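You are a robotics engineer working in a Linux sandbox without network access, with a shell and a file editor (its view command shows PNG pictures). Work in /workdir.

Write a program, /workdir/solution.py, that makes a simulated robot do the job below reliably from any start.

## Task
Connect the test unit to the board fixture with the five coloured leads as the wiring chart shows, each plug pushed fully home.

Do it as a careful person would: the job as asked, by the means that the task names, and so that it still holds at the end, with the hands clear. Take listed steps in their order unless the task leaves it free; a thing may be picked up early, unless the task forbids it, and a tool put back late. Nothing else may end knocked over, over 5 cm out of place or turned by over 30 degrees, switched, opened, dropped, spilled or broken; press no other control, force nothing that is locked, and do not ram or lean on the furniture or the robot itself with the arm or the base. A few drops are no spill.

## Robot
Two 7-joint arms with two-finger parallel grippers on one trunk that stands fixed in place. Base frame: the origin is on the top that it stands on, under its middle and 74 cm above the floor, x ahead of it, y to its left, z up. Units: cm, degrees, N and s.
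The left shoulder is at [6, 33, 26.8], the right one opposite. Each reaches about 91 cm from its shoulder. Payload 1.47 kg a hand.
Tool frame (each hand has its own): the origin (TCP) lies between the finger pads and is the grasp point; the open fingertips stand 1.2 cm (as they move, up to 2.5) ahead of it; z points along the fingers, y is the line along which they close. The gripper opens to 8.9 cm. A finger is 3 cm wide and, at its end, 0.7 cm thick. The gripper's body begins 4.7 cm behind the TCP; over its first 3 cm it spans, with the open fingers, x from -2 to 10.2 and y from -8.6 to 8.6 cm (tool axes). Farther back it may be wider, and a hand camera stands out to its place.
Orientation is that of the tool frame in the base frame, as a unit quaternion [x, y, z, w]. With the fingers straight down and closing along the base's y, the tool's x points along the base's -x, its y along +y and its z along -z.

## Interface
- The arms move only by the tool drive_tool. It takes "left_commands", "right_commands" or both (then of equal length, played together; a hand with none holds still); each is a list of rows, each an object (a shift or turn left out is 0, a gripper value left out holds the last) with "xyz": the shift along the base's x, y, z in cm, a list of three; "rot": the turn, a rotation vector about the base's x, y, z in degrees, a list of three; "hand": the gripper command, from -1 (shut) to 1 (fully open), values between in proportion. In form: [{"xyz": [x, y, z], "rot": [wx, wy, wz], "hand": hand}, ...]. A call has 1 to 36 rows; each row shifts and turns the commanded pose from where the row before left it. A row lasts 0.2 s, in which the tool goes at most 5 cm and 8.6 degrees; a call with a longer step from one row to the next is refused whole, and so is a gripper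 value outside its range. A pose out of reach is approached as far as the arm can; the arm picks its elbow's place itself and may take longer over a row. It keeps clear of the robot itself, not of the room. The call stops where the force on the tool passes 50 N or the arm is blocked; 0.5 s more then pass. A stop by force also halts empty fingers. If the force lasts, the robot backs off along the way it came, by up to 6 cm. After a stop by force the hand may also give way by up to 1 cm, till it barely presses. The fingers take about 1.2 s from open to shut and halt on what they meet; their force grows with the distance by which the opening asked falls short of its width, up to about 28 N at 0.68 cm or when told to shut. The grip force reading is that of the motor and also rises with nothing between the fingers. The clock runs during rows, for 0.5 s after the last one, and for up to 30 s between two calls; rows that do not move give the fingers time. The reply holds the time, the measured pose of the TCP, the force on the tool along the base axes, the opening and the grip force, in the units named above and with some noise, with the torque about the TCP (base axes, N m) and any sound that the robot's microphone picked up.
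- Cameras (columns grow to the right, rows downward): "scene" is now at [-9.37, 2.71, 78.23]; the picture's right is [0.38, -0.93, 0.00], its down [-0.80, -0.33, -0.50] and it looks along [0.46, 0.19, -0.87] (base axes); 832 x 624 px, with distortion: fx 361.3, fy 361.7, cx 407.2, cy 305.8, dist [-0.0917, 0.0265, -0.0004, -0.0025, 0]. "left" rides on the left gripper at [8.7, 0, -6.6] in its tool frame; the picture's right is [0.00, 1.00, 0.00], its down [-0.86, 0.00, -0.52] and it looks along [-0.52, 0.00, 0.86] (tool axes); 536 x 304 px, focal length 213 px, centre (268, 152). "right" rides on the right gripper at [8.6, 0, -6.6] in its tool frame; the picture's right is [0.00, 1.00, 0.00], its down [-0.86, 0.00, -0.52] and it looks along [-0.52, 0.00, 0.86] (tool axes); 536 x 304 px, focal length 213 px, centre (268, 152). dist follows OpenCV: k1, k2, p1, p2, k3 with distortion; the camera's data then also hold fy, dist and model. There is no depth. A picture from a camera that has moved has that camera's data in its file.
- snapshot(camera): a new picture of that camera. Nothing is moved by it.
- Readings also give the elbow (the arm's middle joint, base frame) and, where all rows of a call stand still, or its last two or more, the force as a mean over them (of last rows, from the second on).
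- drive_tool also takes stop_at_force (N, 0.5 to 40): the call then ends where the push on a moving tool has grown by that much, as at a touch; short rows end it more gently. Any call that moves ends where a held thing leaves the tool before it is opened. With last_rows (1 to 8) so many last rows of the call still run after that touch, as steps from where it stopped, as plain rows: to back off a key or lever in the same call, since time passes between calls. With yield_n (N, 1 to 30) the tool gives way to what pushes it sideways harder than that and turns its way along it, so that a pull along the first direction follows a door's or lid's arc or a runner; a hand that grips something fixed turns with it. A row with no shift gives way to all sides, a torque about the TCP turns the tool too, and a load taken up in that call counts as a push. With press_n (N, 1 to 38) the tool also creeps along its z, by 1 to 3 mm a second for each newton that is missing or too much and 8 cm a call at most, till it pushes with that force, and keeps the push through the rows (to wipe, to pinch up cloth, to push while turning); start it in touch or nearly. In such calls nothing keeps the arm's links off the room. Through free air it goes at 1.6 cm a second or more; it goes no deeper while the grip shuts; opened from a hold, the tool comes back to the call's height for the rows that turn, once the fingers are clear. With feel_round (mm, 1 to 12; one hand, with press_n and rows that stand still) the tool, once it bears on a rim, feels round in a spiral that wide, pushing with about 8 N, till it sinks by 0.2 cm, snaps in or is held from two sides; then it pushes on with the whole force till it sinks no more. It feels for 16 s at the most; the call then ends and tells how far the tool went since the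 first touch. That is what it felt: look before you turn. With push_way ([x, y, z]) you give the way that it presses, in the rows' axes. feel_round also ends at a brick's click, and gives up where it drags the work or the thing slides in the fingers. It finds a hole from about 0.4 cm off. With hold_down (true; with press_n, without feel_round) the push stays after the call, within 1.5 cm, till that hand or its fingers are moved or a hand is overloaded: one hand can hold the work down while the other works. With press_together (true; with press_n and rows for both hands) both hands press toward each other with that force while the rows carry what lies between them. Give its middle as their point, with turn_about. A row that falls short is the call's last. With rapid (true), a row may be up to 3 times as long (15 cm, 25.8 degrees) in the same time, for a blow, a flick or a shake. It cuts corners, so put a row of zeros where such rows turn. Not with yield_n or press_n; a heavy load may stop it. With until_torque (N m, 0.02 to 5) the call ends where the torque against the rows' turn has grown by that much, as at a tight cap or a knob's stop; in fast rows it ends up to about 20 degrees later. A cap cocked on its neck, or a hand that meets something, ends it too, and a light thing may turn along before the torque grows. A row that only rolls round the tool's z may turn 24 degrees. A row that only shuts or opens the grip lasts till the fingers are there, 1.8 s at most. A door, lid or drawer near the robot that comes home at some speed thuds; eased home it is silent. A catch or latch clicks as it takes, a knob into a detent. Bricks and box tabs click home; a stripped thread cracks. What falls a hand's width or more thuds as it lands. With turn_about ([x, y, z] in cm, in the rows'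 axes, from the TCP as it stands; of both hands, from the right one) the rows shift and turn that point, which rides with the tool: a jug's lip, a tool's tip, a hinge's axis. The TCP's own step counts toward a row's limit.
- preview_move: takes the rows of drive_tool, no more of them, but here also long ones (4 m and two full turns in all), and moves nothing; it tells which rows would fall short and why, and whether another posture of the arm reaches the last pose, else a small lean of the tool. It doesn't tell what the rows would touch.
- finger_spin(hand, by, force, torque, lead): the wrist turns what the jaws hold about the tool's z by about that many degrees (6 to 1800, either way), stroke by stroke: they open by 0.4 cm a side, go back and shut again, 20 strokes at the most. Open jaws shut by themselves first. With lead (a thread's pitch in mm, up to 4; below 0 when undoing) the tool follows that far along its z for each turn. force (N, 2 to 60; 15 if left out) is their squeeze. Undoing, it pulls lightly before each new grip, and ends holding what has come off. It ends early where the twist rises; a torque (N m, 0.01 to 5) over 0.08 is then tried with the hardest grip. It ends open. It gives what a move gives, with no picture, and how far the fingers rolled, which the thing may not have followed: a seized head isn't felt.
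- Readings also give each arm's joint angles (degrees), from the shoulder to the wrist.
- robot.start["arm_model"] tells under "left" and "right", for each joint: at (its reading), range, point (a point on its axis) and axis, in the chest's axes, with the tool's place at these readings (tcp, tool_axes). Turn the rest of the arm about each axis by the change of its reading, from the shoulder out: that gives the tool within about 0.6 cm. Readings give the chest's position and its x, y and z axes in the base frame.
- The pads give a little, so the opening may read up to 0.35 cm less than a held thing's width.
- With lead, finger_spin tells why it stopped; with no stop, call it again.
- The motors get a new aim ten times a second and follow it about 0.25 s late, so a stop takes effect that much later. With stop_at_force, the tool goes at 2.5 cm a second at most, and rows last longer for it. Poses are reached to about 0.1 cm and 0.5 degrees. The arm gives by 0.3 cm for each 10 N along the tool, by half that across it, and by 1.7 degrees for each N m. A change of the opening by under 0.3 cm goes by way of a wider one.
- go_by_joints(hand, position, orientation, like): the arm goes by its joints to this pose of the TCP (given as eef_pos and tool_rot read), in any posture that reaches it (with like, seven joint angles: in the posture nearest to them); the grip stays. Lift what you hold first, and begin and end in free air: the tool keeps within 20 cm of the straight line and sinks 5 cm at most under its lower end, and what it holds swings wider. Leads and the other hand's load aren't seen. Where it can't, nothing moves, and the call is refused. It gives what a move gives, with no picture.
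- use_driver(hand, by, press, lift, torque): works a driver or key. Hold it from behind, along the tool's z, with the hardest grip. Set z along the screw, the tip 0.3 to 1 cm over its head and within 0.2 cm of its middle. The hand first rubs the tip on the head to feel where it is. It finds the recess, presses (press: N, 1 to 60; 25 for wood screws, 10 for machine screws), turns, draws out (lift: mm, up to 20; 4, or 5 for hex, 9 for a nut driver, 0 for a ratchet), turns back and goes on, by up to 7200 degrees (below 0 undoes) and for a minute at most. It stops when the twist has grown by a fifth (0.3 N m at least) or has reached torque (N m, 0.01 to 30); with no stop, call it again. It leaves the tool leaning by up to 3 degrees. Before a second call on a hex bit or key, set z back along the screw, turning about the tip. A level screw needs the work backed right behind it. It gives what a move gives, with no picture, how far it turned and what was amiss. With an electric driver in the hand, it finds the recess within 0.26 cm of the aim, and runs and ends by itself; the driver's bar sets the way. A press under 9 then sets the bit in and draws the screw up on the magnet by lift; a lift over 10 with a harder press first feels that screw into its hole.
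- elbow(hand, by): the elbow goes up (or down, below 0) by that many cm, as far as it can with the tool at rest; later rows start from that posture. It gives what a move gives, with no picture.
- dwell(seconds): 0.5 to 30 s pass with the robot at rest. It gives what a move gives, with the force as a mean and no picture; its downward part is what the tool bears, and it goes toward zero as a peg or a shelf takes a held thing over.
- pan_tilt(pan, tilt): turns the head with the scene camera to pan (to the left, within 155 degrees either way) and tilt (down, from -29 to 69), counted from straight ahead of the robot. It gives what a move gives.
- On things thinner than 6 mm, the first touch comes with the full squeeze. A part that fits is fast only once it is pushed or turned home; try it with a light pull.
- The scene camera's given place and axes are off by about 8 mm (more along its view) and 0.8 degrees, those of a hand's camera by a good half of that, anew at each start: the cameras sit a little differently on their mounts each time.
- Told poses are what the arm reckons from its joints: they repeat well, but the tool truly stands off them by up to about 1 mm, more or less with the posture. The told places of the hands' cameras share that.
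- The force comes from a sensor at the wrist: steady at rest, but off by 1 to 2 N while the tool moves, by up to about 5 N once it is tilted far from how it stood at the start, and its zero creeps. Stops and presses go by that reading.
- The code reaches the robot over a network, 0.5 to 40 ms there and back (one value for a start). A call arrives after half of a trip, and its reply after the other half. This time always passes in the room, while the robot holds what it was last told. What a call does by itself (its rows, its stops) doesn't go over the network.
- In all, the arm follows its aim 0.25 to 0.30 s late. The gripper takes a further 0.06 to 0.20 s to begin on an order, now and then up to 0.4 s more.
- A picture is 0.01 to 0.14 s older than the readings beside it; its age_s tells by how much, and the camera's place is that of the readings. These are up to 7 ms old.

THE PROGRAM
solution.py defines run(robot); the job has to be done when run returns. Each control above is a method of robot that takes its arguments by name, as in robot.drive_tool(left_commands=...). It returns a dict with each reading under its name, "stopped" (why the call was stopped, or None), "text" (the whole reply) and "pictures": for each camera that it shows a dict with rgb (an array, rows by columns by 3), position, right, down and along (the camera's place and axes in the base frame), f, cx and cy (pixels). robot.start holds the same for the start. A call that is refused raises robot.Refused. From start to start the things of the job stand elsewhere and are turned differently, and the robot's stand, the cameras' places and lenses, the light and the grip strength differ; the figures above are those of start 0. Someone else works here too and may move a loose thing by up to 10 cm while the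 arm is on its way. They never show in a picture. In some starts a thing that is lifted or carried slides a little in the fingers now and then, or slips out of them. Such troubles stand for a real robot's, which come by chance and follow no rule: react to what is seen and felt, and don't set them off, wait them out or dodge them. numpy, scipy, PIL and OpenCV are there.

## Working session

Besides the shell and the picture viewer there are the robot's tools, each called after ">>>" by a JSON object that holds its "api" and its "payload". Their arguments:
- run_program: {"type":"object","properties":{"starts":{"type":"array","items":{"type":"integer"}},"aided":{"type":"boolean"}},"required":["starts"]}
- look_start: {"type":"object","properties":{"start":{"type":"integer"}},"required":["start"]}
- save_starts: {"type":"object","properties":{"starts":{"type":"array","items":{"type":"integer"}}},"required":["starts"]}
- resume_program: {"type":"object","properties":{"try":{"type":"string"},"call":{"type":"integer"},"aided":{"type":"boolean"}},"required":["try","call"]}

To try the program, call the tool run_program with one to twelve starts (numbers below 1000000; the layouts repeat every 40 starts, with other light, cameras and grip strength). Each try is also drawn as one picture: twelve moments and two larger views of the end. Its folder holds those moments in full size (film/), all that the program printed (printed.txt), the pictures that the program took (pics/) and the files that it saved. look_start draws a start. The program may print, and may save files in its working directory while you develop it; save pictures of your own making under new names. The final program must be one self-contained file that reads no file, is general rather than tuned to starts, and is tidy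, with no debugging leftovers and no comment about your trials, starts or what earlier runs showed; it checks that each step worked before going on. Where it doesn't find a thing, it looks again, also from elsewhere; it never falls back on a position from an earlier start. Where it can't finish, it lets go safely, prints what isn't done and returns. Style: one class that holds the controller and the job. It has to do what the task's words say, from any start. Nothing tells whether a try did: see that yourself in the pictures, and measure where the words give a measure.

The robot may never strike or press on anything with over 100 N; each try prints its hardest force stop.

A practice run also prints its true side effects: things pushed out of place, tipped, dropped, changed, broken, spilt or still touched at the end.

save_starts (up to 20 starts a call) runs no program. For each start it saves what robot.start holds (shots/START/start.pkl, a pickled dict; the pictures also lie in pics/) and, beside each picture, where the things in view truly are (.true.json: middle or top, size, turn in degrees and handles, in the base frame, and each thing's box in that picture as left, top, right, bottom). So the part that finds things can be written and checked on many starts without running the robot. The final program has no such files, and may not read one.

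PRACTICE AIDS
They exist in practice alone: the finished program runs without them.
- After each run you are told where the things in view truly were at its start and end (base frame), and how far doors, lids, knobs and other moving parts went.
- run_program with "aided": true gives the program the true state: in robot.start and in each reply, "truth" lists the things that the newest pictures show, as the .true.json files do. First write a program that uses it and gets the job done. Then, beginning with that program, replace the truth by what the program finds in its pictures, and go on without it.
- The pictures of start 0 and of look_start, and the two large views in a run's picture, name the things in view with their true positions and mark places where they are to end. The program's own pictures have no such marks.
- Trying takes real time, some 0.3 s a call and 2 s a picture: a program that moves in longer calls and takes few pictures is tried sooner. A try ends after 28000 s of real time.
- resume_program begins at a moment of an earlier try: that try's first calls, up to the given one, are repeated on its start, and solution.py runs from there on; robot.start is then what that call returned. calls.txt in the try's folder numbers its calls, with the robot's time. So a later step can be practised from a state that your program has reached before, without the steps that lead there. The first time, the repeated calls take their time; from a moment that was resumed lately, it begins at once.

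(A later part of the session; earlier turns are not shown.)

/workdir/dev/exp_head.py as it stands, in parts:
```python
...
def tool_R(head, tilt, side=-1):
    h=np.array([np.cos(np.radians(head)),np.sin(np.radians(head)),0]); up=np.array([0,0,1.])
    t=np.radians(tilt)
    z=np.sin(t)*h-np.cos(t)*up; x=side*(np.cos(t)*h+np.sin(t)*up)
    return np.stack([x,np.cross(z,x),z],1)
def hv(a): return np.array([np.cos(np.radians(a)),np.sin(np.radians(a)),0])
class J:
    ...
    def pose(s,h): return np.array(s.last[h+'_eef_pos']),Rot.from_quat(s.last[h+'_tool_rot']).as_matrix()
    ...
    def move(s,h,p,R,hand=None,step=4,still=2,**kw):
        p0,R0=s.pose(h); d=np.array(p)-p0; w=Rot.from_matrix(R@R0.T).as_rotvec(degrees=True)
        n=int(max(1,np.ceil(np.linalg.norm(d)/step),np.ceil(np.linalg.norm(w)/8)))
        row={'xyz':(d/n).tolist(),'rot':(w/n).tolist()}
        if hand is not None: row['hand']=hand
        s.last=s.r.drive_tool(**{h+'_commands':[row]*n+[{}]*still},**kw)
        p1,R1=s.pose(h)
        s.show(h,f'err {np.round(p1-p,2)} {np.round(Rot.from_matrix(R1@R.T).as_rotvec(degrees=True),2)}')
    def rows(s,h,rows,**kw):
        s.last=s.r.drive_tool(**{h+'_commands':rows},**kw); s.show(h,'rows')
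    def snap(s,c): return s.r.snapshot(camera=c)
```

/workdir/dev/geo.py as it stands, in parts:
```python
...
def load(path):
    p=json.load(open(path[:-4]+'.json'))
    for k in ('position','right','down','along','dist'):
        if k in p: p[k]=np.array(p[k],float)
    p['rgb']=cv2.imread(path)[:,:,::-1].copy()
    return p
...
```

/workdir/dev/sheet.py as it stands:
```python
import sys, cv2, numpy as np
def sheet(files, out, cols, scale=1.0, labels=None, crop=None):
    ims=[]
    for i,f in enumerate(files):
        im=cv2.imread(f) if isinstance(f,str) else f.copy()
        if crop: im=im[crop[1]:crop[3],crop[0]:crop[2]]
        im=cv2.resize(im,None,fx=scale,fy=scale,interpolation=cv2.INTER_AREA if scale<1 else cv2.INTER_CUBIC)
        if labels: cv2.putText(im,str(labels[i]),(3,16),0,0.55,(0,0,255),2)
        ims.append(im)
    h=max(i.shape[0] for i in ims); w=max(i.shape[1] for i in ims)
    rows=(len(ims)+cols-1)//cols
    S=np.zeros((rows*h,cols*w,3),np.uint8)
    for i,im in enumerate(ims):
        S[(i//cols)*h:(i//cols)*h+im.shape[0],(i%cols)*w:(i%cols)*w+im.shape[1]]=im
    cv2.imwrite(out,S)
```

```bash
cd /workdir; cat dev/exp_head.py > solution.py; cat >> solution.py <<'E'
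def run(robot):
    j=J(robot); h='right'
    j.move(h,[46,-2,30],tool_R(-110,0))
    # gripper outline
    cam=np.array(robot.start['pictures']['scene']['position'])
    j.move(h,[30,-8,30],tool_R(180,0),hand=-0.45); j.rows(h,[{}]*3); j.snap('scene')
    j.move(h,[30,-8,30],tool_R(270,0)); j.snap('scene')
    c=np.array([22.8,-10.2,0])-hv(224)*0.7
    j.move(h,c+[0,0,7],tool_R(224,0)); j.snap(h)
    j.move(h,c+[0,0,3.5],tool_R(224,0)); j.snap(h)
    j.move(h,c+[0,0,2.0],tool_R(224,0),step=0.2,stop_at_force=4)
    j.rows(h,[{'xyz':[0,0,0.15]},{},{}])
    p,R=j.pose(h)
    j.rows(h,[{'hand':-1},{},{}]); j.snap(h)
    zg=j.pose(h)[0][2]
    j.move(h,c+[0,0,9],tool_R(224,0),step=2); j.snap(h)
    S=np.array([18.44,13.51,3.85]); n=hv(-45.5)
    z=zg-0.65+S[2]
    j.move(h,S*[1,1,0]+n*8+[0,0,9],tool_R(134.5,0),step=2); j.snap(h); j.snap('scene')
    j.move(h,S*[1,1,0]+n*4.4+[0,0,z],tool_R(134.5,0),step=2); j.snap(h)
    for k in range(14):
        j.rows(h,[{'xyz':(-n*0.2).tolist()},{},{},{}])
        if k in (3,6,13): j.snap(h)
        if np.linalg.norm(j.last[h+'_mean force'])>20: break
    j.snap(h)
    print(j.last['text'])
    j.rows(h,[{'hand':-0.5},{},{}]); j.snap(h)
    j.rows(h,[{'xyz':[0,0,2]}]*3+[{},{}]); j.snap(h); j.snap('scene')
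E
```

```text
(no output)
```

>>> {"api": "run_program", "payload": {"starts": [5]}}

```text
start 5: the program ran to its end; ended at 51 s after 44 calls; force stops 0; side effects: none; picture: runs/006_start5/film.png
truly, at the start (base frame, cm): yellow test lead middle [46.7, 7.7, 0.3]; yellow plug middle [30.3, -10.0, 0.7], turned 90.0 degrees; yellow plug middle [63.1, 25.5, 0.7], turned 31.0 degrees; red test lead middle [39.9, 6.9, 0.3]; red plug middle [22.8, -10.2, 0.7], turned 40.0 degrees; red plug middle [57.1, 23.9, 0.7], turned 5.0 degrees; green test lead middle [39.7, 17.2, 0.3]; green plug middle [24.0, -1.2, 0.7], turned 37.0 degrees; green plug middle [55.4, 35.6, 0.7], turned 48.0 degrees; black test lead middle [22.7, 7.3, 0.4]; black plug middle [9.6, -13.0, 0.7], turned 167.0 degrees; black plug middle [34.8, 28.3, 0.7], turned 63.0 degrees; blue test lead middle [31.1, 21.6, 0.3]; blue plug middle [13.6, 4.9, 0.7], turned 11.0 degrees; blue plug middle [48.4, 38.5, 0.7], turned 10.0 degrees
truly, at the end (base frame, cm): yellow test lead middle [46.7, 7.7, 0.3]; yellow plug middle [30.3, -10.0, 0.7], turned 90.0 degrees; yellow plug middle [63.1, 25.5, 0.7], turned 31.0 degrees; red test lead middle [39.7, 11.3, 1.0]; red plug middle [19.3, 12.5, 4.0], turned 116.0 degrees; red plug middle [58.0, 25.0, 0.7], turned -47.0 degrees; green test lead middle [39.7, 17.2, 0.3]; green plug middle [24.0, -1.2, 0.7], turned 37.0 degrees; green plug middle [55.4, 35.6, 0.7], turned 48.0 degrees; black test lead middle [22.7, 7.3, 0.4]; black plug middle [9.6, -13.0, 0.7], turned 167.0 degrees; black plug middle [34.8, 28.3, 0.7], turned 63.0 degrees; blue test lead middle [31.1, 21.6, 0.3]; blue plug middle [13.6, 4.9, 0.7], turned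 11.0 degrees; blue plug middle [48.4, 38.5, 0.7], turned 10.0 degrees
0.4] T [0.04, -0.03, 0.0] open 1.32 27.5 None t 26.9 []
rows [21.38, 10.57, 5.82] F [0.23, -0.04, -0.35] T [0.02, 0.05, 0.0] open 1.32 27.7 None t 28.4 []
rows [21.24, 10.67, 5.8] F [0.03, -0.2, -0.39] T [0.06, 0.03, 0.0] open 1.32 28.1 None t 29.8 []
rows [21.13, 10.85, 5.79] F [0.27, -0.22, -0.42] T [0.06, 0.04, 0.0] open 1.32 27.7 None t 31.2 []
rows [21.03, 10.94, 5.78] F [0.32, -0.1, -0.18] T [0.02, 0.06, 0.0] open 1.32 27.5 None t 32.6 []
rows [20.9, 11.09, 5.78] F [0.61, -1.12, -0.24] T [-0.02, 0.06, 0.03] open 1.27 28.0 None t 34.0 []
rows [20.76, 11.1, 5.88] F [2.3, -4.09, 0.8] T [-0.03, 0.03, 0.06] open 1.27 27.5 None t 35.4 []
rows [20.74, 11.1, 5.89] F [3.76, -6.44, 2.06] T [-0.02, 0.03, 0.07] open 1.27 27.5 None t 36.8 []
rows [20.73, 11.12, 5.9] F [5.25, -10.3, 3.64] T [-0.05, 0.04, 0.12] open 1.32 28.3 None t 38.3 []
rows [20.71, 11.12, 5.91] F [6.69, -12.5, 4.35] T [-0.07, 0.0, 0.13] open 1.32 28.1 None t 39.7 []
rows [20.71, 11.14, 5.88] F [7.96, -15.54, 6.87] T [-0.02, 0.0, 0.17] open 1.32 28.1 None t 41.1 []
rows [20.14, 11.66, 5.89] F [2.53, -8.59, 2.68] T [0.01, 0.06, 0.14] open 1.32 27.9 None t 42.5 []
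rows [20.1, 11.71, 5.89] F [2.83, -12.11, 5.79] T [0.0, 0.09, 0.2] open 1.32 27.8 None t 43.9 []
rows [19.88, 11.93, 5.88] F [1.9, -9.85, 4.83] T [-0.07, 0.09, 0.17] open 1.32 28.0 None t 45.3 ['heard: snap']
rows [19.81, 11.97, 5.89] F [2.32, -11.55, 5.69] T [-0.07, 0.11, 0.2] open 1.32 27.5 None t 46.7 []
t: 46.7
left_eef_pos: [35.56, 29.66, 32.17]
left_tool_rot: [0.0, 1.0, 0.0, 0.0]
left_wrist_force: [0.4, 0.3, 0.0]
left_mean force: [0.39, 0.24, 0.12]
left_torque: [-0.04, 0.06, 0.0]
left_opening: 8.88
left_finger_force: 0.1
left_joint angles: [38.7, -39.6, -22.6, 132.7, -14.3, 84.8, -157.7]
left_elbow: [-4.41, 43.89, 52.5]
right_eef_pos: [19.81, 11.97, 5.89]
right_tool_rot: [0.923, -0.386, 0.002, 0.001]
right_wrist_force: [2.6, -11.5, 5.5]
right_mean force: [2.32, -11.55, 5.69]
right_torque: [-0.07, 0.11, 0.2]
right_opening: 1.32
right_finger_force: 27.5
right_joint angles: [47.9, 17.4, 25.1, 127.7, -12.4, 37.3, 127.3]
right_elbow: [13.19, -21.7, 53.4]
right joints allow a turn about the tool's z of: [50.0, -340.0]
chest position: [-0.02, -0.01, 26.79]
chest axes: [[1.0, 0.0, 0.0], [0.0, 1.0, 0.0], [0.0, 0.0, 1.0]]
head pan, tilt: [7.7, 63.0]
rows [19.81, 11.97, 5.9] F [0.08, -0.49, -0.29] T [0.07, 0.01, 0.01] open 2.2 0.1 None t 48.8 []
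rows [19.6, 12.37, 11.78] F [-0.16, -0.54, -0.19] T [0.07, 0.0, 0.0] open 2.2 0.0 None t 50.4 []
```

```bash
cd /workdir; d=$(ls -d runs/* | tail -1); cat $d/printed.txt | head -34; ls $d/pics | grep png | tr '\n' ' '
```

```text
err [-0.04  0.03 -0.08] [-0.25 -0.04  0.21] [45.96, -1.97, 29.92] F [0.07, -0.17, 0.09] T [0.04, -0.06, 0.01] open 8.88 0.0 None t 3.8 []
err [0.11 0.04 0.01] [ 0.23 -0.34  0.  ] [30.11, -7.96, 30.01] F [-0.19, -0.21, -0.37] T [0.04, 0.0, 0.01] open 2.48 0.1 None t 6.6 []
rows [30.12, -7.96, 30.01] F [0.0, -0.3, -0.43] T [0.08, 0.01, 0.01] open 2.48 0.1 None t 7.8 []
err [-0.09  0.03  0.05] [-0.32 -0.16 -0.32] [29.91, -7.97, 30.05] F [0.28, -0.41, -0.13] T [0.1, 0.07, 0.0] open 2.48 0.0 None t 11.3 []
err [ 0.09 -0.06  0.02] [-0.04  0.11  0.16] [23.39, -9.77, 7.02] F [0.05, 0.24, -0.46] T [0.01, 0.0, 0.0] open 2.48 0.0 None t 13.8 []
err [-0.04  0.06 -0.01] [ 0.15 -0.06  0.05] [23.26, -9.65, 3.49] F [0.37, 0.21, -0.39] T [0.06, -0.02, 0.0] open 2.48 0.0 None t 15.0 []
err [ 0.04 -0.05  0.52] [0.11 0.04 0.05] [23.34, -9.76, 2.52] F [-0.1, -0.4, 0.2] T [0.0, 0.03, -0.01] open 2.48 0.1 stopped in row 8 (right hand): the force on the tool changed by as much as was asked; the commanded pose now lies on the row's line, as far along as the tool got t 17.1 []
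rows [23.33, -9.75, 2.62] F [0.17, -0.01, -0.45] T [-0.04, 0.0, 0.0] open 2.48 0.0 None t 18.3 []
rows [23.33, -9.75, 2.62] F [0.26, -0.07, -0.41] T [0.02, 0.03, 0.0] open 1.32 27.9 None t 19.9 []
err [-0.03 -0.03  0.01] [ 0.15 -0.06  0.05] [23.27, -9.74, 9.01] F [-0.13, -0.39, -0.33] T [0.04, 0.0, 0.0] open 1.32 27.6 None t 21.8 []
err [-0.03 -0.03  0.01] [-0.17  0.19 -0.04] [24.02, 7.77, 9.01] F [-0.02, -0.02, -0.41] T [0.03, -0.02, 0.01] open 1.32 28.3 None t 25.2 []
err [-0.04  0.02  0.01] [ 0.32 -0.13 -0.04] [21.48, 10.39, 5.83] F [-0.06, 0.11, -0.4] T [0.04, -0.03, 0.0] open 1.32 27.5 None t 26.9 []
rows [21.38, 10.57, 5.82] F [0.23, -0.04, -0.35] T [0.02, 0.05, 0.0] open 1.32 27.7 None t 28.4 []
rows [21.24, 10.67, 5.8] F [0.03, -0.2, -0.39] T [0.06, 0.03, 0.0] open 1.32 28.1 None t 29.8 []
rows [21.13, 10.85, 5.79] F [0.27, -0.22, -0.42] T [0.06, 0.04, 0.0] open 1.32 27.7 None t 31.2 []
rows [21.03, 10.94, 5.78] F [0.32, -0.1, -0.18] T [0.02, 0.06, 0.0] open 1.32 27.5 None t 32.6 []
rows [20.9, 11.09, 5.78] F [0.61, -1.12, -0.24] T [-0.02, 0.06, 0.03] open 1.27 28.0 None t 34.0 []
rows [20.76, 11.1, 5.88] F [2.3, -4.09, 0.8] T [-0.03, 0.03, 0.06] open 1.27 27.5 None t 35.4 []
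rows [20.74, 11.1, 5.89] F [3.76, -6.44, 2.06] T [-0.02, 0.03, 0.07] open 1.27 27.5 None t 36.8 []
rows [20.73, 11.12, 5.9] F [5.25, -10.3, 3.64] T [-0.05, 0.04, 0.12] open 1.32 28.3 None t 38.3 []
rows [20.71, 11.12, 5.91] F [6.69, -12.5, 4.35] T [-0.07, 0.0, 0.13] open 1.32 28.1 None t 39.7 []
rows [20.71, 11.14, 5.88] F [7.96, -15.54, 6.87] T [-0.02, 0.0, 0.17] open 1.32 28.1 None t 41.1 []
rows [20.14, 11.66, 5.89] F [2.53, -8.59, 2.68] T [0.01, 0.06, 0.14] open 1.32 27.9 None t 42.5 []
rows [20.1, 11.71, 5.89] F [2.83, -12.11, 5.79] T [0.0, 0.09, 0.2] open 1.32 27.8 None t 43.9 []
rows [19.88, 11.93, 5.88] F [1.9, -9.85, 4.83] T [-0.07, 0.09, 0.17] open 1.32 28.0 None t 45.3 ['heard: snap']
rows [19.81, 11.97, 5.89] F [2.32, -11.55, 5.69] T [-0.07, 0.11, 0.2] open 1.32 27.5 None t 46.7 []
t: 46.7
left_eef_pos: [35.56, 29.66, 32.17]
left_tool_rot: [0.0, 1.0, 0.0, 0.0]
left_wrist_force: [0.4, 0.3, 0.0]
left_mean force: [0.39, 0.24, 0.12]
left_torque: [-0.04, 0.06, 0.0]
left_opening: 8.88
left_finger_force: 0.1
000_left.png 000_right.png 000_scene.png 005_scene.png 007_scene.png 009_right.png 011_right.png 016_right.png 018_right.png 021_right.png 022_scene.png 024_right.png 030_right.png 035_right.png 044_right.png 045_right.png 048_right.png 050_right.png 051_scene.png 
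```

```bash
cd /workdir; python3 -c "
import sys,glob; sys.path.insert(0,'dev')
from sheet import *
D='runs/006_start5/pics/'
k=['011','016','018','024','030','035','044','048','050']
sheet([D+x+'_right.png' for x in k],'view/a.png',5,2.6,k,crop=(195,90,345,290))
a=cv2.imread(D+'005_scene.png'); b=cv2.imread(D+'007_scene.png'); c=cv2.imread(D+'051_scene.png')
sheet([a,b,c],'view/b.png',3,1.7,crop=(260,60,640,440))
"
```

```text
(no output)
```

View /workdir/view/a.png

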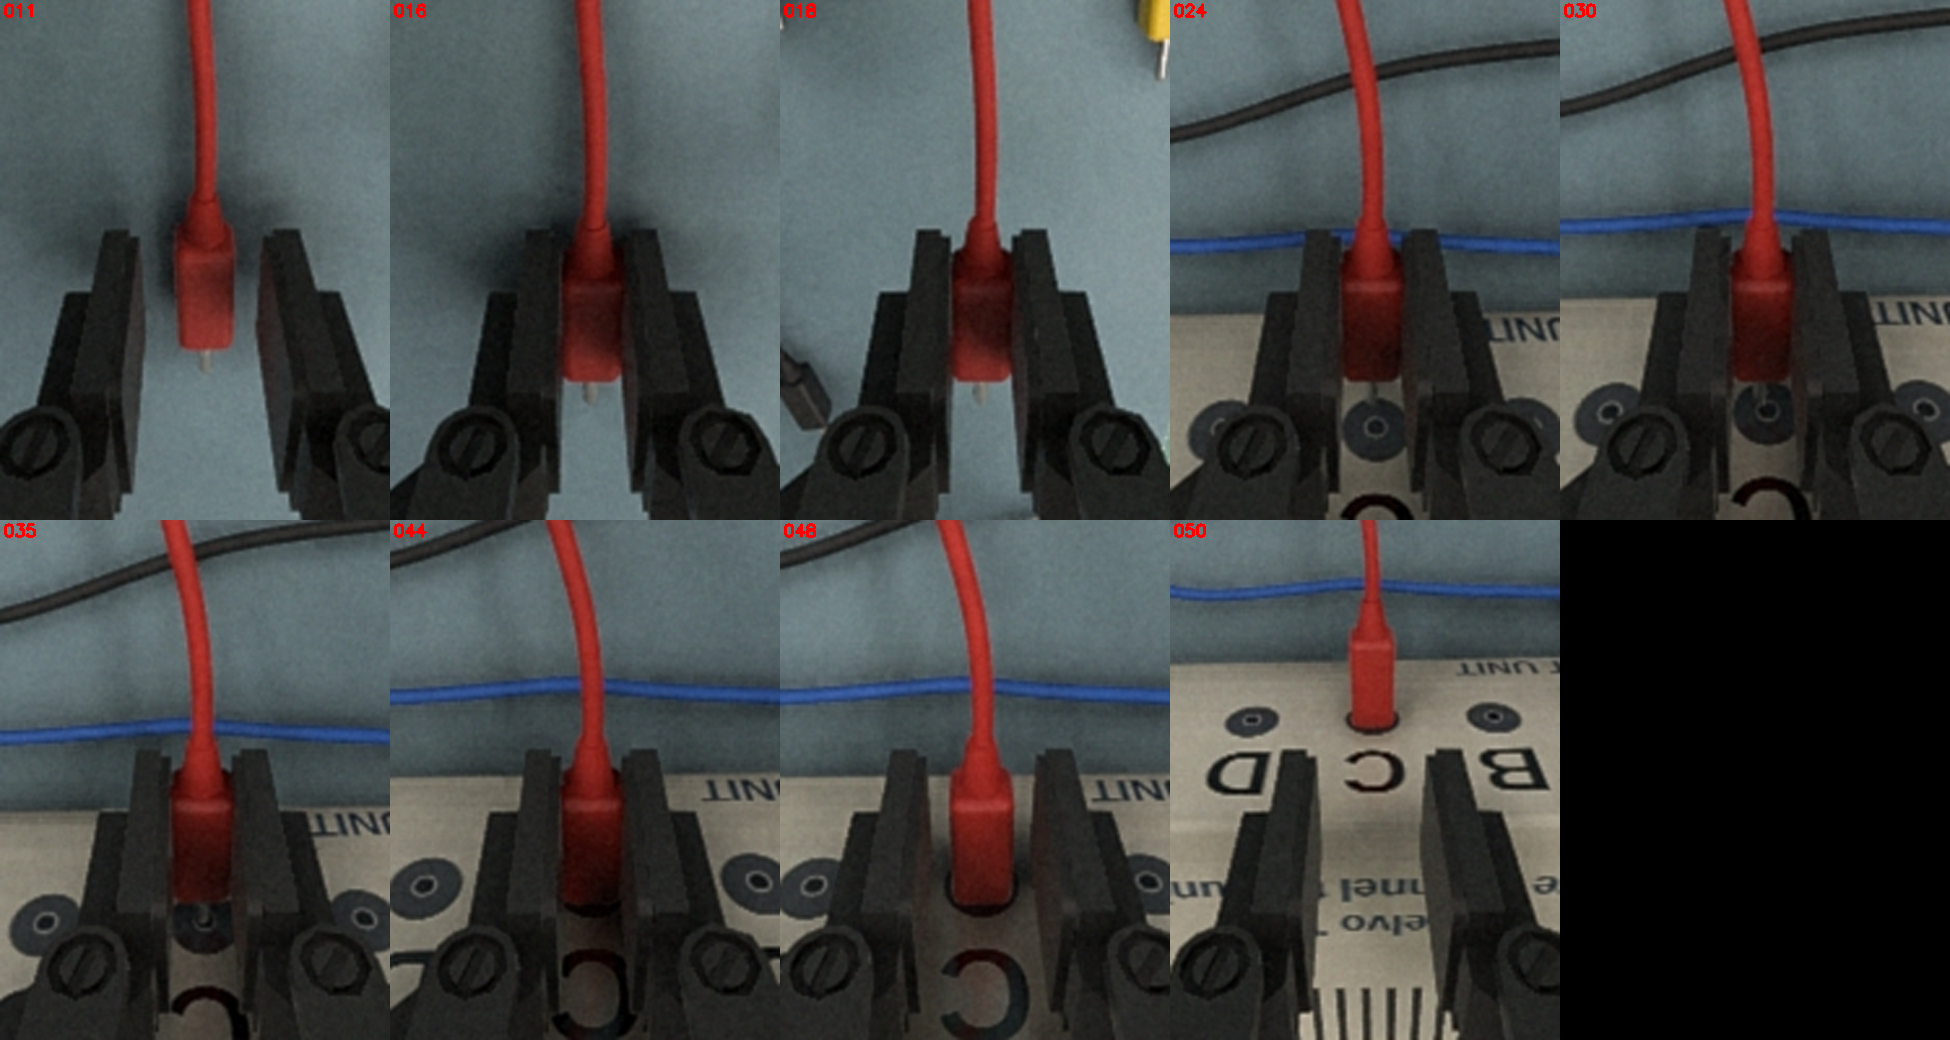

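View /workdir/view/b.png

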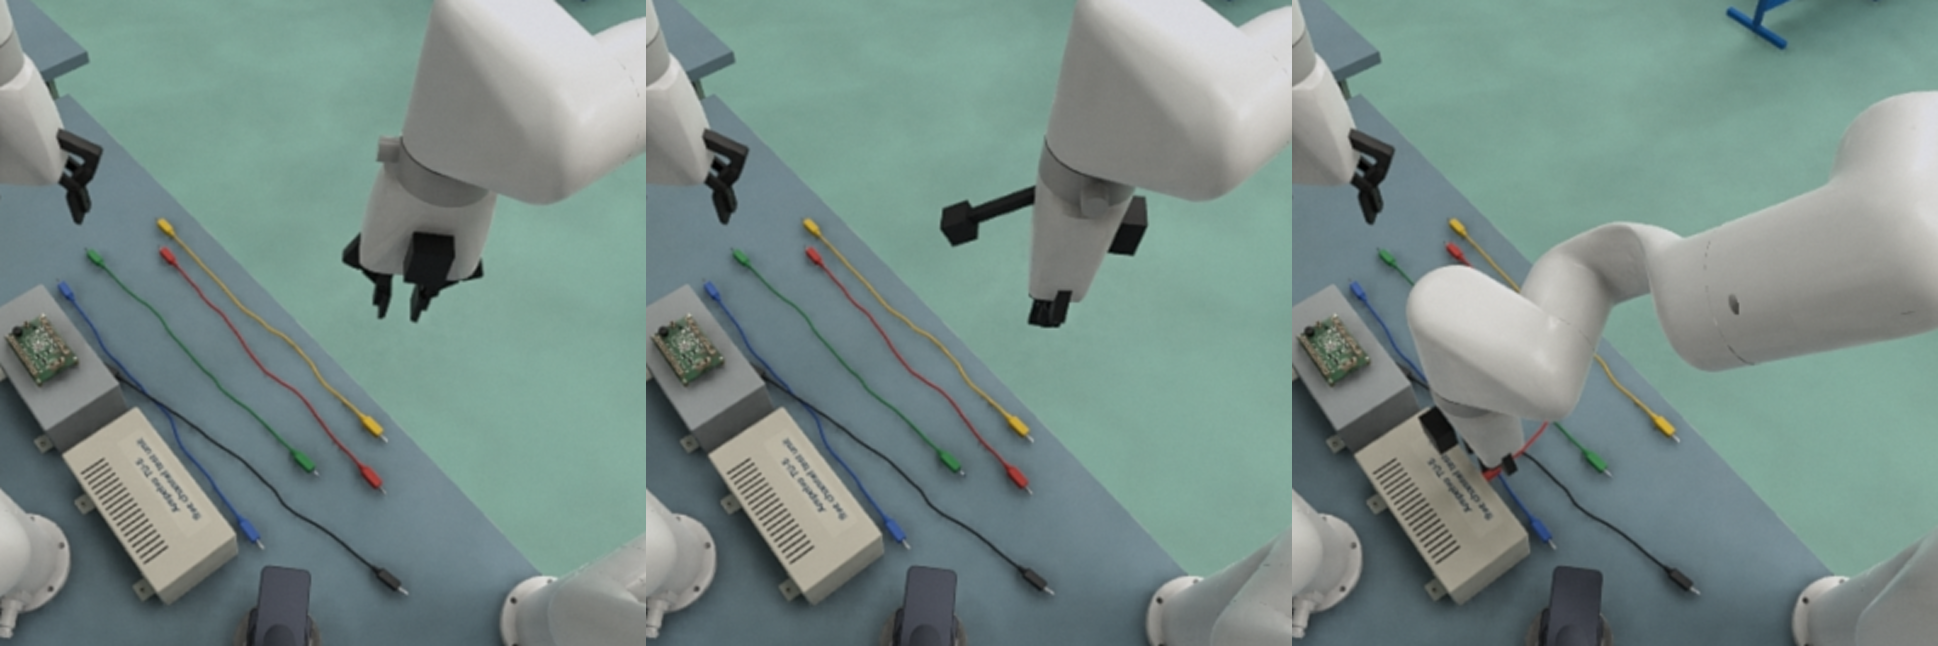

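```bash
cd /workdir; cat > dev/p1_base.py <<'E'
"""Connect the test unit to the board fixture with five leads, as the wiring chart shows.

Lengths are in cm, angles in degrees, forces in N. Bench coordinates are (u, n, z):
u runs along the socket faces, n points out of them, z is up.
"""
import itertools

import cv2
import numpy as np
from scipy import ndimage
from scipy.optimize import least_squares, linear_sum_assignment
from scipy.spatial.transform import Rotation

HANDS = ("right", "left")
COLOURS = ("red", "yellow", "green", "blue", "black")
UP = np.array([0.0, 0.0, 1.0])

# The equipment.
SOCKET_PITCH, SOCKET_HEIGHT, SOCKET_RADIUS = 3.8, 4.0, 0.85
BOX_HALF_WIDTH, BOX_HEIGHT, BOX_DEPTH = 10.4, 8.3, 13.0
BODY_LENGTH, BODY_HALF, PIN_LENGTH, SLEEVE_LENGTH = 3.0, 0.65, 1.4, 1.0
CABLE_RADIUS = 0.2

# The gripper.
FULL_OPENING, TIP_AHEAD, FINGER_HALF = 8.9, 2.5, 1.5


# ---------------------------------------------------------------- geometry

def unit(v):
    return np.asarray(v, float) / np.linalg.norm(v)


def wrap(angle):
    return (angle + 180.0) % 360.0 - 180.0


def direction(yaw):
    return np.array([np.cos(np.radians(yaw)), np.sin(np.radians(yaw)), 0.0])


def bearing(v):
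    return np.degrees(np.arctan2(v[1], v[0]))


def turn(vector):
    return Rotation.from_rotvec(vector, degrees=True).as_matrix()


def turn_between(start, end):
    return Rotation.from_matrix(end @ start.T).as_rotvec(degrees=True)


def tool_axes(heading, pitch=0.0, roll=0.0):
    """Fingers down with the camera behind them, looking toward the heading.

    Pitch swings the fingertips toward the heading, roll swings them to its left.
    """
    ahead = direction(heading)
    left = np.cross(UP, ahead)
    upright = np.stack([-ahead, left, -UP], axis=1)
    return turn(ahead * roll) @ turn(-left * pitch) @ upright


def heading_of(axes):
    return bearing(np.cross(axes[:, 1], UP))


def arm_chain(model, joints):
    """The tool's place and axes, and each joint's point and axis, in the chest's frame."""
    rotation, shift = np.eye(3), np.zeros(3)
    points, axes = [], []
    for point, axis, change in zip(model["point"], model["axis"], joints - model["at"]):
        points.append(rotation @ point + shift)
        axes.append(rotation @ axis)
        step = cv2.Rodrigues(axis * np.radians(change))[0]
        shift = rotation @ (point - step @ point) + shift
        rotation = rotation @ step
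    return rotation @ model["tcp"] + shift, rotation @ model["tool_axes"].T, np.array(points), np.array(axes)


def arm_posture(model, place, axes):
    """Joint angles for a tool pose with the elbow over the line from shoulder to wrist, or None."""
    azimuth = bearing(place - model["point"][0])
    sense = np.sign(model["axis"][0][2])
    joints = np.array([sense * azimuth, 10.0, 0.0, 100.0, 0.0, 70.0, sense * wrap(azimuth - bearing(axes[:, 0]))])
    free = [0, 1, 3, 4, 5, 6]
    for _ in range(40):
        tcp, now, points, pivots = arm_chain(model, joints)
        error = np.r_[place - tcp, 20 * np.radians(turn_between(now, axes))]
        if np.linalg.norm(error) < 0.02:
            inside = (joints > model["range"][:, 0] + 4) & (joints < model["range"][:, 1] - 4)
            return joints if inside.all() else None
        jacobian = np.hstack([np.cross(pivots, tcp - points), 20 * pivots]).T[:, free]
        step = np.degrees(np.linalg.solve(jacobian.T @ jacobian + np.eye(6), jacobian.T @ error))
        joints[free] += step * min(1.0, 25 / np.abs(step).max())
    return None


# ---------------------------------------------------------------- cameras

def corrected(picture, mount):
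    """The picture with its camera shifted, turned and refocused by the seven numbers in mount."""
    told = np.stack([picture["right"], picture["down"], picture["along"]], axis=1)
    scale = 1 + mount[6] / 100
    return {"rgb": picture["rgb"], "told": picture, "at": picture["position"] + told @ mount[:3],
            "axes": told @ turn(mount[3:6]), "dist": picture.get("dist"),
            "focal": np.array([picture["f"], picture.get("fy", picture["f"])]) * scale,
            "centre": np.array([picture["cx"], picture["cy"]]) - 0.5}


def project(view, points):
    local = (np.asarray(points, float) - view["at"]) @ view["axes"]
    flat = local[..., :2] / np.maximum(local[..., 2:], 1e-3)
    if view["dist"] is not None:
        k1, k2, p1, p2, k3 = view["dist"]
        flat = np.clip(flat, -3, 3)
        x, y = flat[..., 0], flat[..., 1]
        r2 = x * x + y * y
        radial = 1 + r2 * (k1 + r2 * (k2 + r2 * k3))
        flat = np.stack([x * radial + 2 * p1 * x * y + p2 * (r2 + 2 * x * x),
                         y * radial + p1 * (r2 + 2 * y * y) + 2 * p2 * x * y], axis=-1)
    return flat * view["focal"] + view["centre"]


def in_picture(view, pixels, margin=0):
    height, width = view["rgb"].shape[:2]
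    return ((pixels >= margin) & (pixels <= np.array([width, height]) - 1 - margin)).all(axis=-1)


def slide_to_height(view, points, height):
    """Move points along their lines of sight to the given height."""
    rays = points - view["at"]
    return view["at"] + rays * ((height - view["at"][2]) / rays[..., 2:])


def plane_grid(origin, across, down, xs, ys):
    return origin + xs[None, :, None] * across + ys[:, None, None] * down


def sample(image, pixels):
    pixels = np.clip(pixels, -1e4, 1e4).astype(np.float32)
    return cv2.remap(image, pixels[..., 0], pixels[..., 1], cv2.INTER_LINEAR, borderMode=cv2.BORDER_REPLICATE)


def grey(view):
    return cv2.cvtColor(view["rgb"], cv2.COLOR_RGB2GRAY).astype(np.float32)


# ---------------------------------------------------------------- sockets

def socket_places(row):
    """The five socket mouths of a row, given as its middle's x, y, z and the yaw of its line."""
    return row[:3] + np.outer(np.arange(-2, 3) * SOCKET_PITCH, direction(row[3]))


def socket_scores(view, middle, yaw, half_width, half_height, step):
    """How well each point of an upright plane matches a socket's dark disc. Returns points and scores."""
    rim = int(round(1.25 / step))
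    wide, high = int(half_width / step) + rim, int(half_height / step) + rim
    points = plane_grid(middle, direction(yaw), UP, np.arange(-wide, wide + 1) * step,
                        np.arange(-high, high + 1) * step)
    pixels = project(view, points)
    patch = np.log(sample(grey(view), pixels) + 8)
    radius = np.hypot(*np.mgrid[-rim:rim + 1, -rim:rim + 1]) * step
    disc = np.clip((radius - SOCKET_RADIUS) / 0.2 + 0.5, 0, 1).astype(np.float32)
    scores = cv2.matchTemplate(patch, disc, cv2.TM_CCOEFF_NORMED)
    whole = ndimage.minimum_filter(in_picture(view, pixels), 2 * rim + 1)[rim:-rim, rim:-rim]
    return points[rim:-rim, rim:-rim], np.where(whole, scores, 0)


def find_rows(view, middle, yaw):
    """Rows of five sockets near an upright plane, best first."""
    points, scores = socket_scores(view, middle, yaw, 45, 10, 0.1)
    peaks = (scores > 0.62) & (scores == ndimage.maximum_filter(scores, 15))
    spots, merit = slide_to_height(view, points[peaks], SOCKET_HEIGHT), scores[peaks]
    found = []
    for first, last in itertools.combinations(spots, 2):
        if abs(np.linalg.norm(last - first) / (4 * SOCKET_PITCH) - 1) > 0.05:
            continue
        gaps = np.linalg.norm(np.linspace(first, last, 5)[:, None] - spots, axis=2)
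        if gaps.min(axis=1).max() < 0.45:
            line = yaw + (bearing(last - first) - yaw + 90) % 180 - 90
            found.append((merit[gaps.argmin(axis=1)].mean(), np.r_[(first + last) / 2, line]))
    rows = []
    for score, row in sorted(found, key=lambda item: -item[0]):
        if score > 0.72 and all(np.linalg.norm(row[:2] - other[:2]) > 1.8 * BOX_HALF_WIDTH for other in rows):
            rows.append(row)
    return rows


def socket_pixel(view, place, yaw, reach):
    """Where the socket expected at a place shows in the picture, or None if it is hidden."""
    points, scores = socket_scores(view, place, yaw, reach, reach, 0.04)
    i, j = np.unravel_index(scores.argmax(), scores.shape)
    if scores[i, j] < 0.8 or not (0 < i < scores.shape[0] - 1 and 0 < j < scores.shape[1] - 1):
        return None
    top = scores[i - 1:i + 2, j - 1:j + 2]
    if top.min() <= 0:
        return None
    spot = points[i, j].copy()
    for line, way in ((top[:, 1], UP), (top[1], direction(yaw))):
        spot += way * 0.02 * (line[0] - line[2]) / min(line[0] - 2 * line[1] + line[2], -1e-6)
    return project(view, spot)


def adjust(sightings, mount, rows):
    """Fit a hand camera's mounting error and the socket rows to all sightings of the sockets."""
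    start = np.r_[mount, np.ravel(rows)]

    def misfit(x):
        now = x[7:].reshape(-1, 4)
        places = np.array([socket_places(row) for row in now])
        errors = [(project(corrected(picture, x[:7]), places[boxes, sockets]) - pixels).ravel() / 0.3
                  for picture, boxes, sockets, pixels in sightings]
        return np.concatenate(errors + [x[:3] / 0.5, x[3:6] / 0.5, [x[6] / 0.3], (now[:, 2] - SOCKET_HEIGHT) / 0.05,
                                        (x[7:] - start[7:]) / 10])

    fit = least_squares(misfit, start, loss="soft_l1", f_scale=2.0)
    count = 2 * sum(len(pixels) for *_, pixels in sightings)
    return fit.x[:7], fit.x[7:].reshape(-1, 4), 0.3 * np.median(np.abs(fit.fun[:count]))


def lead_line(view):
    """The middle and the yaw of the bundle of leads in the head camera's picture, or None."""
    points = plane_grid(np.array([-20.0, -80.0, 0.3]), np.array([0.0, 1, 0]), np.array([1.0, 0, 0]),
                        np.arange(0, 160, 0.2), np.arange(0, 120, 0.2))
    pixels = project(view, points)
    top = np.log(sample(view["rgb"], pixels).astype(np.float32) + 10)
    tint = top - top.mean(axis=2, keepdims=True)
    ground = cv2.medianBlur(np.clip(tint * 100 + 128, 0, 255).astype(np.uint8), 21)
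    stands_out = np.linalg.norm(tint - (ground - 128.0) / 100, axis=2) > 0.2
    labels, _ = ndimage.label(stands_out & in_picture(view, pixels), np.ones((3, 3)))
    strands = []
    for index, box in enumerate(ndimage.find_objects(labels), 1):
        spots = points[box][labels[box] == index]
        if len(spots) < 150:
            continue
        way = np.linalg.svd(spots - spots.mean(axis=0), full_matrices=False)[2][0]
        length = np.ptp(spots @ way)
        if 25 < length < 70 and len(spots) * 0.04 < 2.2 * length and np.linalg.norm(spots.mean(axis=0)) < 65:
            strands.append((spots.mean(axis=0), way * np.sign(way @ spots.mean(axis=0)), len(spots)))
    if not strands:
        return None
    middles, ways, sizes = (np.array(column) for column in zip(*strands))
    return np.average(middles, axis=0, weights=sizes) * [1, 1, 0], bearing(sizes @ ways)
E
cat > dev/t1.py <<'E'
import sys,pickle,json,time; sys.path.insert(0,'/workdir/dev')
from p1_base import *
import geo
for s in range(30):
    d=pickle.load(open(f'/workdir/shots/{s}/start.pkl','rb'))
    t=time.time(); r=lead_line(corrected(d['pictures']['scene'],np.zeros(7)))
    tr=json.load(open(f'/workdir/shots/{s}/pics/000_scene.true.json'))['things']
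    c=np.mean([x['centre'] for x in tr if 'plug' in x['name']],0)
    print(s,None if r is None else (r[0].round(1),round(r[1])),c.round(1),round(time.time()-t,2),d['left_eef_pos'],d['left_joint angles'][::2],d['right_joint angles'][6])
m={h:{k:np.array(v,float) for k,v in d['arm_model'][h].items()} for h in HANDS}
for h,p,hd in [('left',[56,20,24],135),('right',[29,-6,24],135),('left',[40,30,6],135),('right',[15,7,6],135),('left',[65,45,2.6],45),('right',[10,-13,2.6],225)]:
    t=time.time();print(h,arm_posture(m[h],np.array(p)-[0,0,26.8],tool_axes(hd)),time.time()-t)
print(tool_axes(0,20),tool_axes(0,0,20))
for k in ('004','006','008'):
    v=corrected(geo.load(f'/workdir/runs/005_start5/pics/{k}_right.png'),np.zeros(7))
    t=time.time();print(np.round(find_rows(v,np.array([30,20,4.]),50),2),time.time()-t)
E
python3 dev/t1.py
```

```text
0 (array([46.3, 15. ,  0. ]), 53) [41.7 20.   0.7] 0.35 [39.88, 39.12, 33.83] [-48.0, 28.3, 14.0, 155.4] -141.0
1 (array([43.9, 12.5,  0. ]), 41) [41.4 20.7  0.7] 0.16 [38.9, 50.94, 30.87] [-42.9, 12.0, 4.4, 147.3] -138.2
2 (array([33.8, 11.8,  0. ]), 47) [37.2 15.3  0.7] 0.16 [37.7, 40.19, 29.87] [-47.3, 26.5, 15.0, 152.2] -138.1
3 (array([37.9,  7.6,  0. ]), 47) [34.1  6.6  0.7] 0.16 [45.5, 45.06, 27.42] [-63.0, 41.2, 11.6, 153.0] -138.5
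4 (array([44.4, 12.1,  0. ]), 44) [41.2 13.3  0.7] 0.17 [40.87, 40.52, 34.59] [-56.4, 33.2, 15.7, 152.1] -139.5
5 (array([43.4,  6.4,  0. ]), 47) [35.9 12.2  0.7] 0.16 [35.56, 29.66, 32.18] [38.7, -22.6, -14.3, -157.7] -143.2
6 (array([37.6, 24.8,  0. ]), 46) [38.  14.6  0.7] 0.18 [45.81, 37.87, 27.29] [-35.4, 25.5, 7.4, 166.7] -138.8
7 (array([42.7,  6.3,  0. ]), 44) [38.2 13.2  0.7] 0.17 [37.52, 44.06, 34.18] [-42.9, 17.6, 8.7, 151.6] -141.4
8 (array([48.8, 13.7,  0. ]), 46) [44.1 18.8  0.7] 0.16 [43.79, 47.69, 34.87] [-76.8, 45.3, 15.3, 144.9] -131.4
9 (array([38. , 16.2,  0. ]), 43) [37.6 15.1  0.7] 0.16 [37.12, 44.98, 32.88] [-55.6, 25.8, 13.5, 144.9] -141.1
10 (array([30.3,  0.5,  0. ]), 47) [29.6  3.9  0.7] 0.16 [25.21, 68.16, 31.47] [-91.1, 25.6, 7.5, 111.9] -140.4
11 (array([42.8, 10.9,  0. ]), 45) [38.2 11.6  0.7] 0.17 [36.01, 39.41, 34.38] [-50.0, 25.9, 15.8, 150.2] -132.0
12 (array([36.4,  7.5,  0. ]), 51) [37.8 12.4  0.7] 0.16 [42.24, 50.45, 35.97] [-58.6, 27.5, 7.7, 147.2] -137.4
13 (array([46.6, 10.8,  0. ]), 45) [41.9 13.1  0.7] 0.19 [39.59, 42.07, 37.28] [-50.8, 26.1, 12.0, 152.3] -137.6
14 (array([39.7, 12.2,  0. ]), 43) [39.  13.5  0.7] 0.22 [39.54, 37.85, 28.04] [-55.1, 36.9, 21.2, 151.6] -138.0
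15 (array([36.6, 10. ,  0. ]), 40) [36.4 14.2  0.7] 0.21 [45.54, 46.01, 32.76] [-52.8, 30.3, 7.4, 155.3] -140.6
16 (array([47.3, 19.6,  0. ]), 45) [41.3 17.   0.7] 0.21 [45.27, 46.48, 33.78] [-75.4, 47.3, 14.5, 148.2] -138.8
17 (array([40.4, 15.6,  0. ]), 47) [38.4 16.   0.7] 0.25 [43.66, 46.86, 28.79] [-60.4, 35.1, 11.2, 150.2] -132.5
18 (array([45.6, 15.1,  0. ]), 46) [43.3 17.8  0.7] 0.26 [30.8, 43.62, 38.26] [-42.2, 11.5, 7.4, 147.2] -137.6
19 (array([37.2, 13.2,  0. ]), 52) [33.4 14.8  0.7] 0.19 [44.87, 40.93, 37.48] [-68.6, 44.6, 16.2, 153.3] -133.8
20 (array([46.8, 13.3,  0. ]), 46) [42.9 16.9  0.7] 0.22 [42.91, 47.9, 32.18] [-46.2, 20.7, 6.1, 152.5] -130.3
21 (array([43.9, 15.4,  0. ]), 47) [41.  18.   0.7] 0.25 [35.4, 45.75, 33.96] [-53.5, 21.6, 11.9, 143.8] -131.6
22 (array([32.1,  8. ,  0. ]), 50) [35.5 12.5  0.7] 0.2 [41.61, 50.02, 31.56] [-45.2, 16.9, 5.1, 149.8] -142.8
23 (array([39. ,  6.7,  0. ]), 49) [39.1 12.6  0.7] 0.22 [32.87, 32.6, 37.61] [53.4, -28.9, -21.9, -150.3] -141.1
24 (array([43.4, 15.9,  0. ]), 45) [42.3 18.5  0.7] 0.2 [38.2, 37.11, 35.33] [-46.1, 27.2, 15.0, 156.4] -131.4
25 (array([47. , 17.3,  0. ]), 44) [43.5 20.4  0.7] 0.19 [34.4, 45.33, 38.24] [-50.4, 18.0, 9.9, 145.2] -130.4
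26 (array([44.9, 16.5,  0. ]), 42) [42.3 20.   0.7] 0.19 [38.54, 49.49, 30.88] [-52.4, 20.9, 8.6, 145.0] -129.2
27 (array([35.,  4.,  0.]), 43) [33.2  7.   0.7] 0.27 [46.24, 44.49, 33.28] [-48.5, 28.7, 6.6, 158.4] -137.5
28 (array([44. , 10.2,  0. ]), 49) [40.2 12.4  0.7] 0.22 [43.9, 48.35, 37.86] [-76.6, 44.3, 13.3, 145.8] -131.4
29 (array([40.2, 13.1,  0. ]), 53) [36.2 13.7  0.7] 0.23 [41.91, 45.09, 34.78] [-53.4, 27.8, 10.3, 151.5] -137.9
left [ 1.45669873e+01  8.49428417e+00  0.00000000e+00  1.04649894e+02
  3.96864301e-03  6.68555537e+01 -3.04293160e+01] 0.004927158355712891
right [ 4.95755428e+01 -2.28161944e+01  0.00000000e+00  1.37339487e+02
  3.49304655e-05  6.54708282e+01  9.45771861e+01] 0.0017673969268798828
left [ 5.03315093e+00 -4.97194129e+00  0.00000000e+00  1.54960778e+02
  9.49962607e-03  3.00098799e+01 -3.99693198e+01] 0.002362489700317383
right [7.73181989e+01 6.26454524e+00 0.00000000e+00 1.41123819e+02
 3.21708964e-04 3.26089569e+01 1.22319340e+02] 0.003833293914794922
left [-1.15024799e+01  3.99126120e+01  0.00000000e+00  9.48904075e+01
  3.24006419e-03  4.51870346e+01 -1.46499666e+02] 0.002722024917602539
right None 0.0032236576080322266
[[-0.93969262  0.          0.34202014]
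 [ 0.          1.          0.        ]
 [-0.34202014  0.         -0.93969262]] [[-1.          0.          0.        ]
 [ 0.          0.93969262  0.34202014]
 [ 0.          0.34202014 -0.93969262]]
[[36.   30.9   4.   45.66]
 [18.63 12.97  4.   46.09]] 0.06720471382141113
[[36.04 30.84  4.   45.47]
 [18.75 12.91  4.   46.41]] 0.05225706100463867
[] 0.044652462005615234
```

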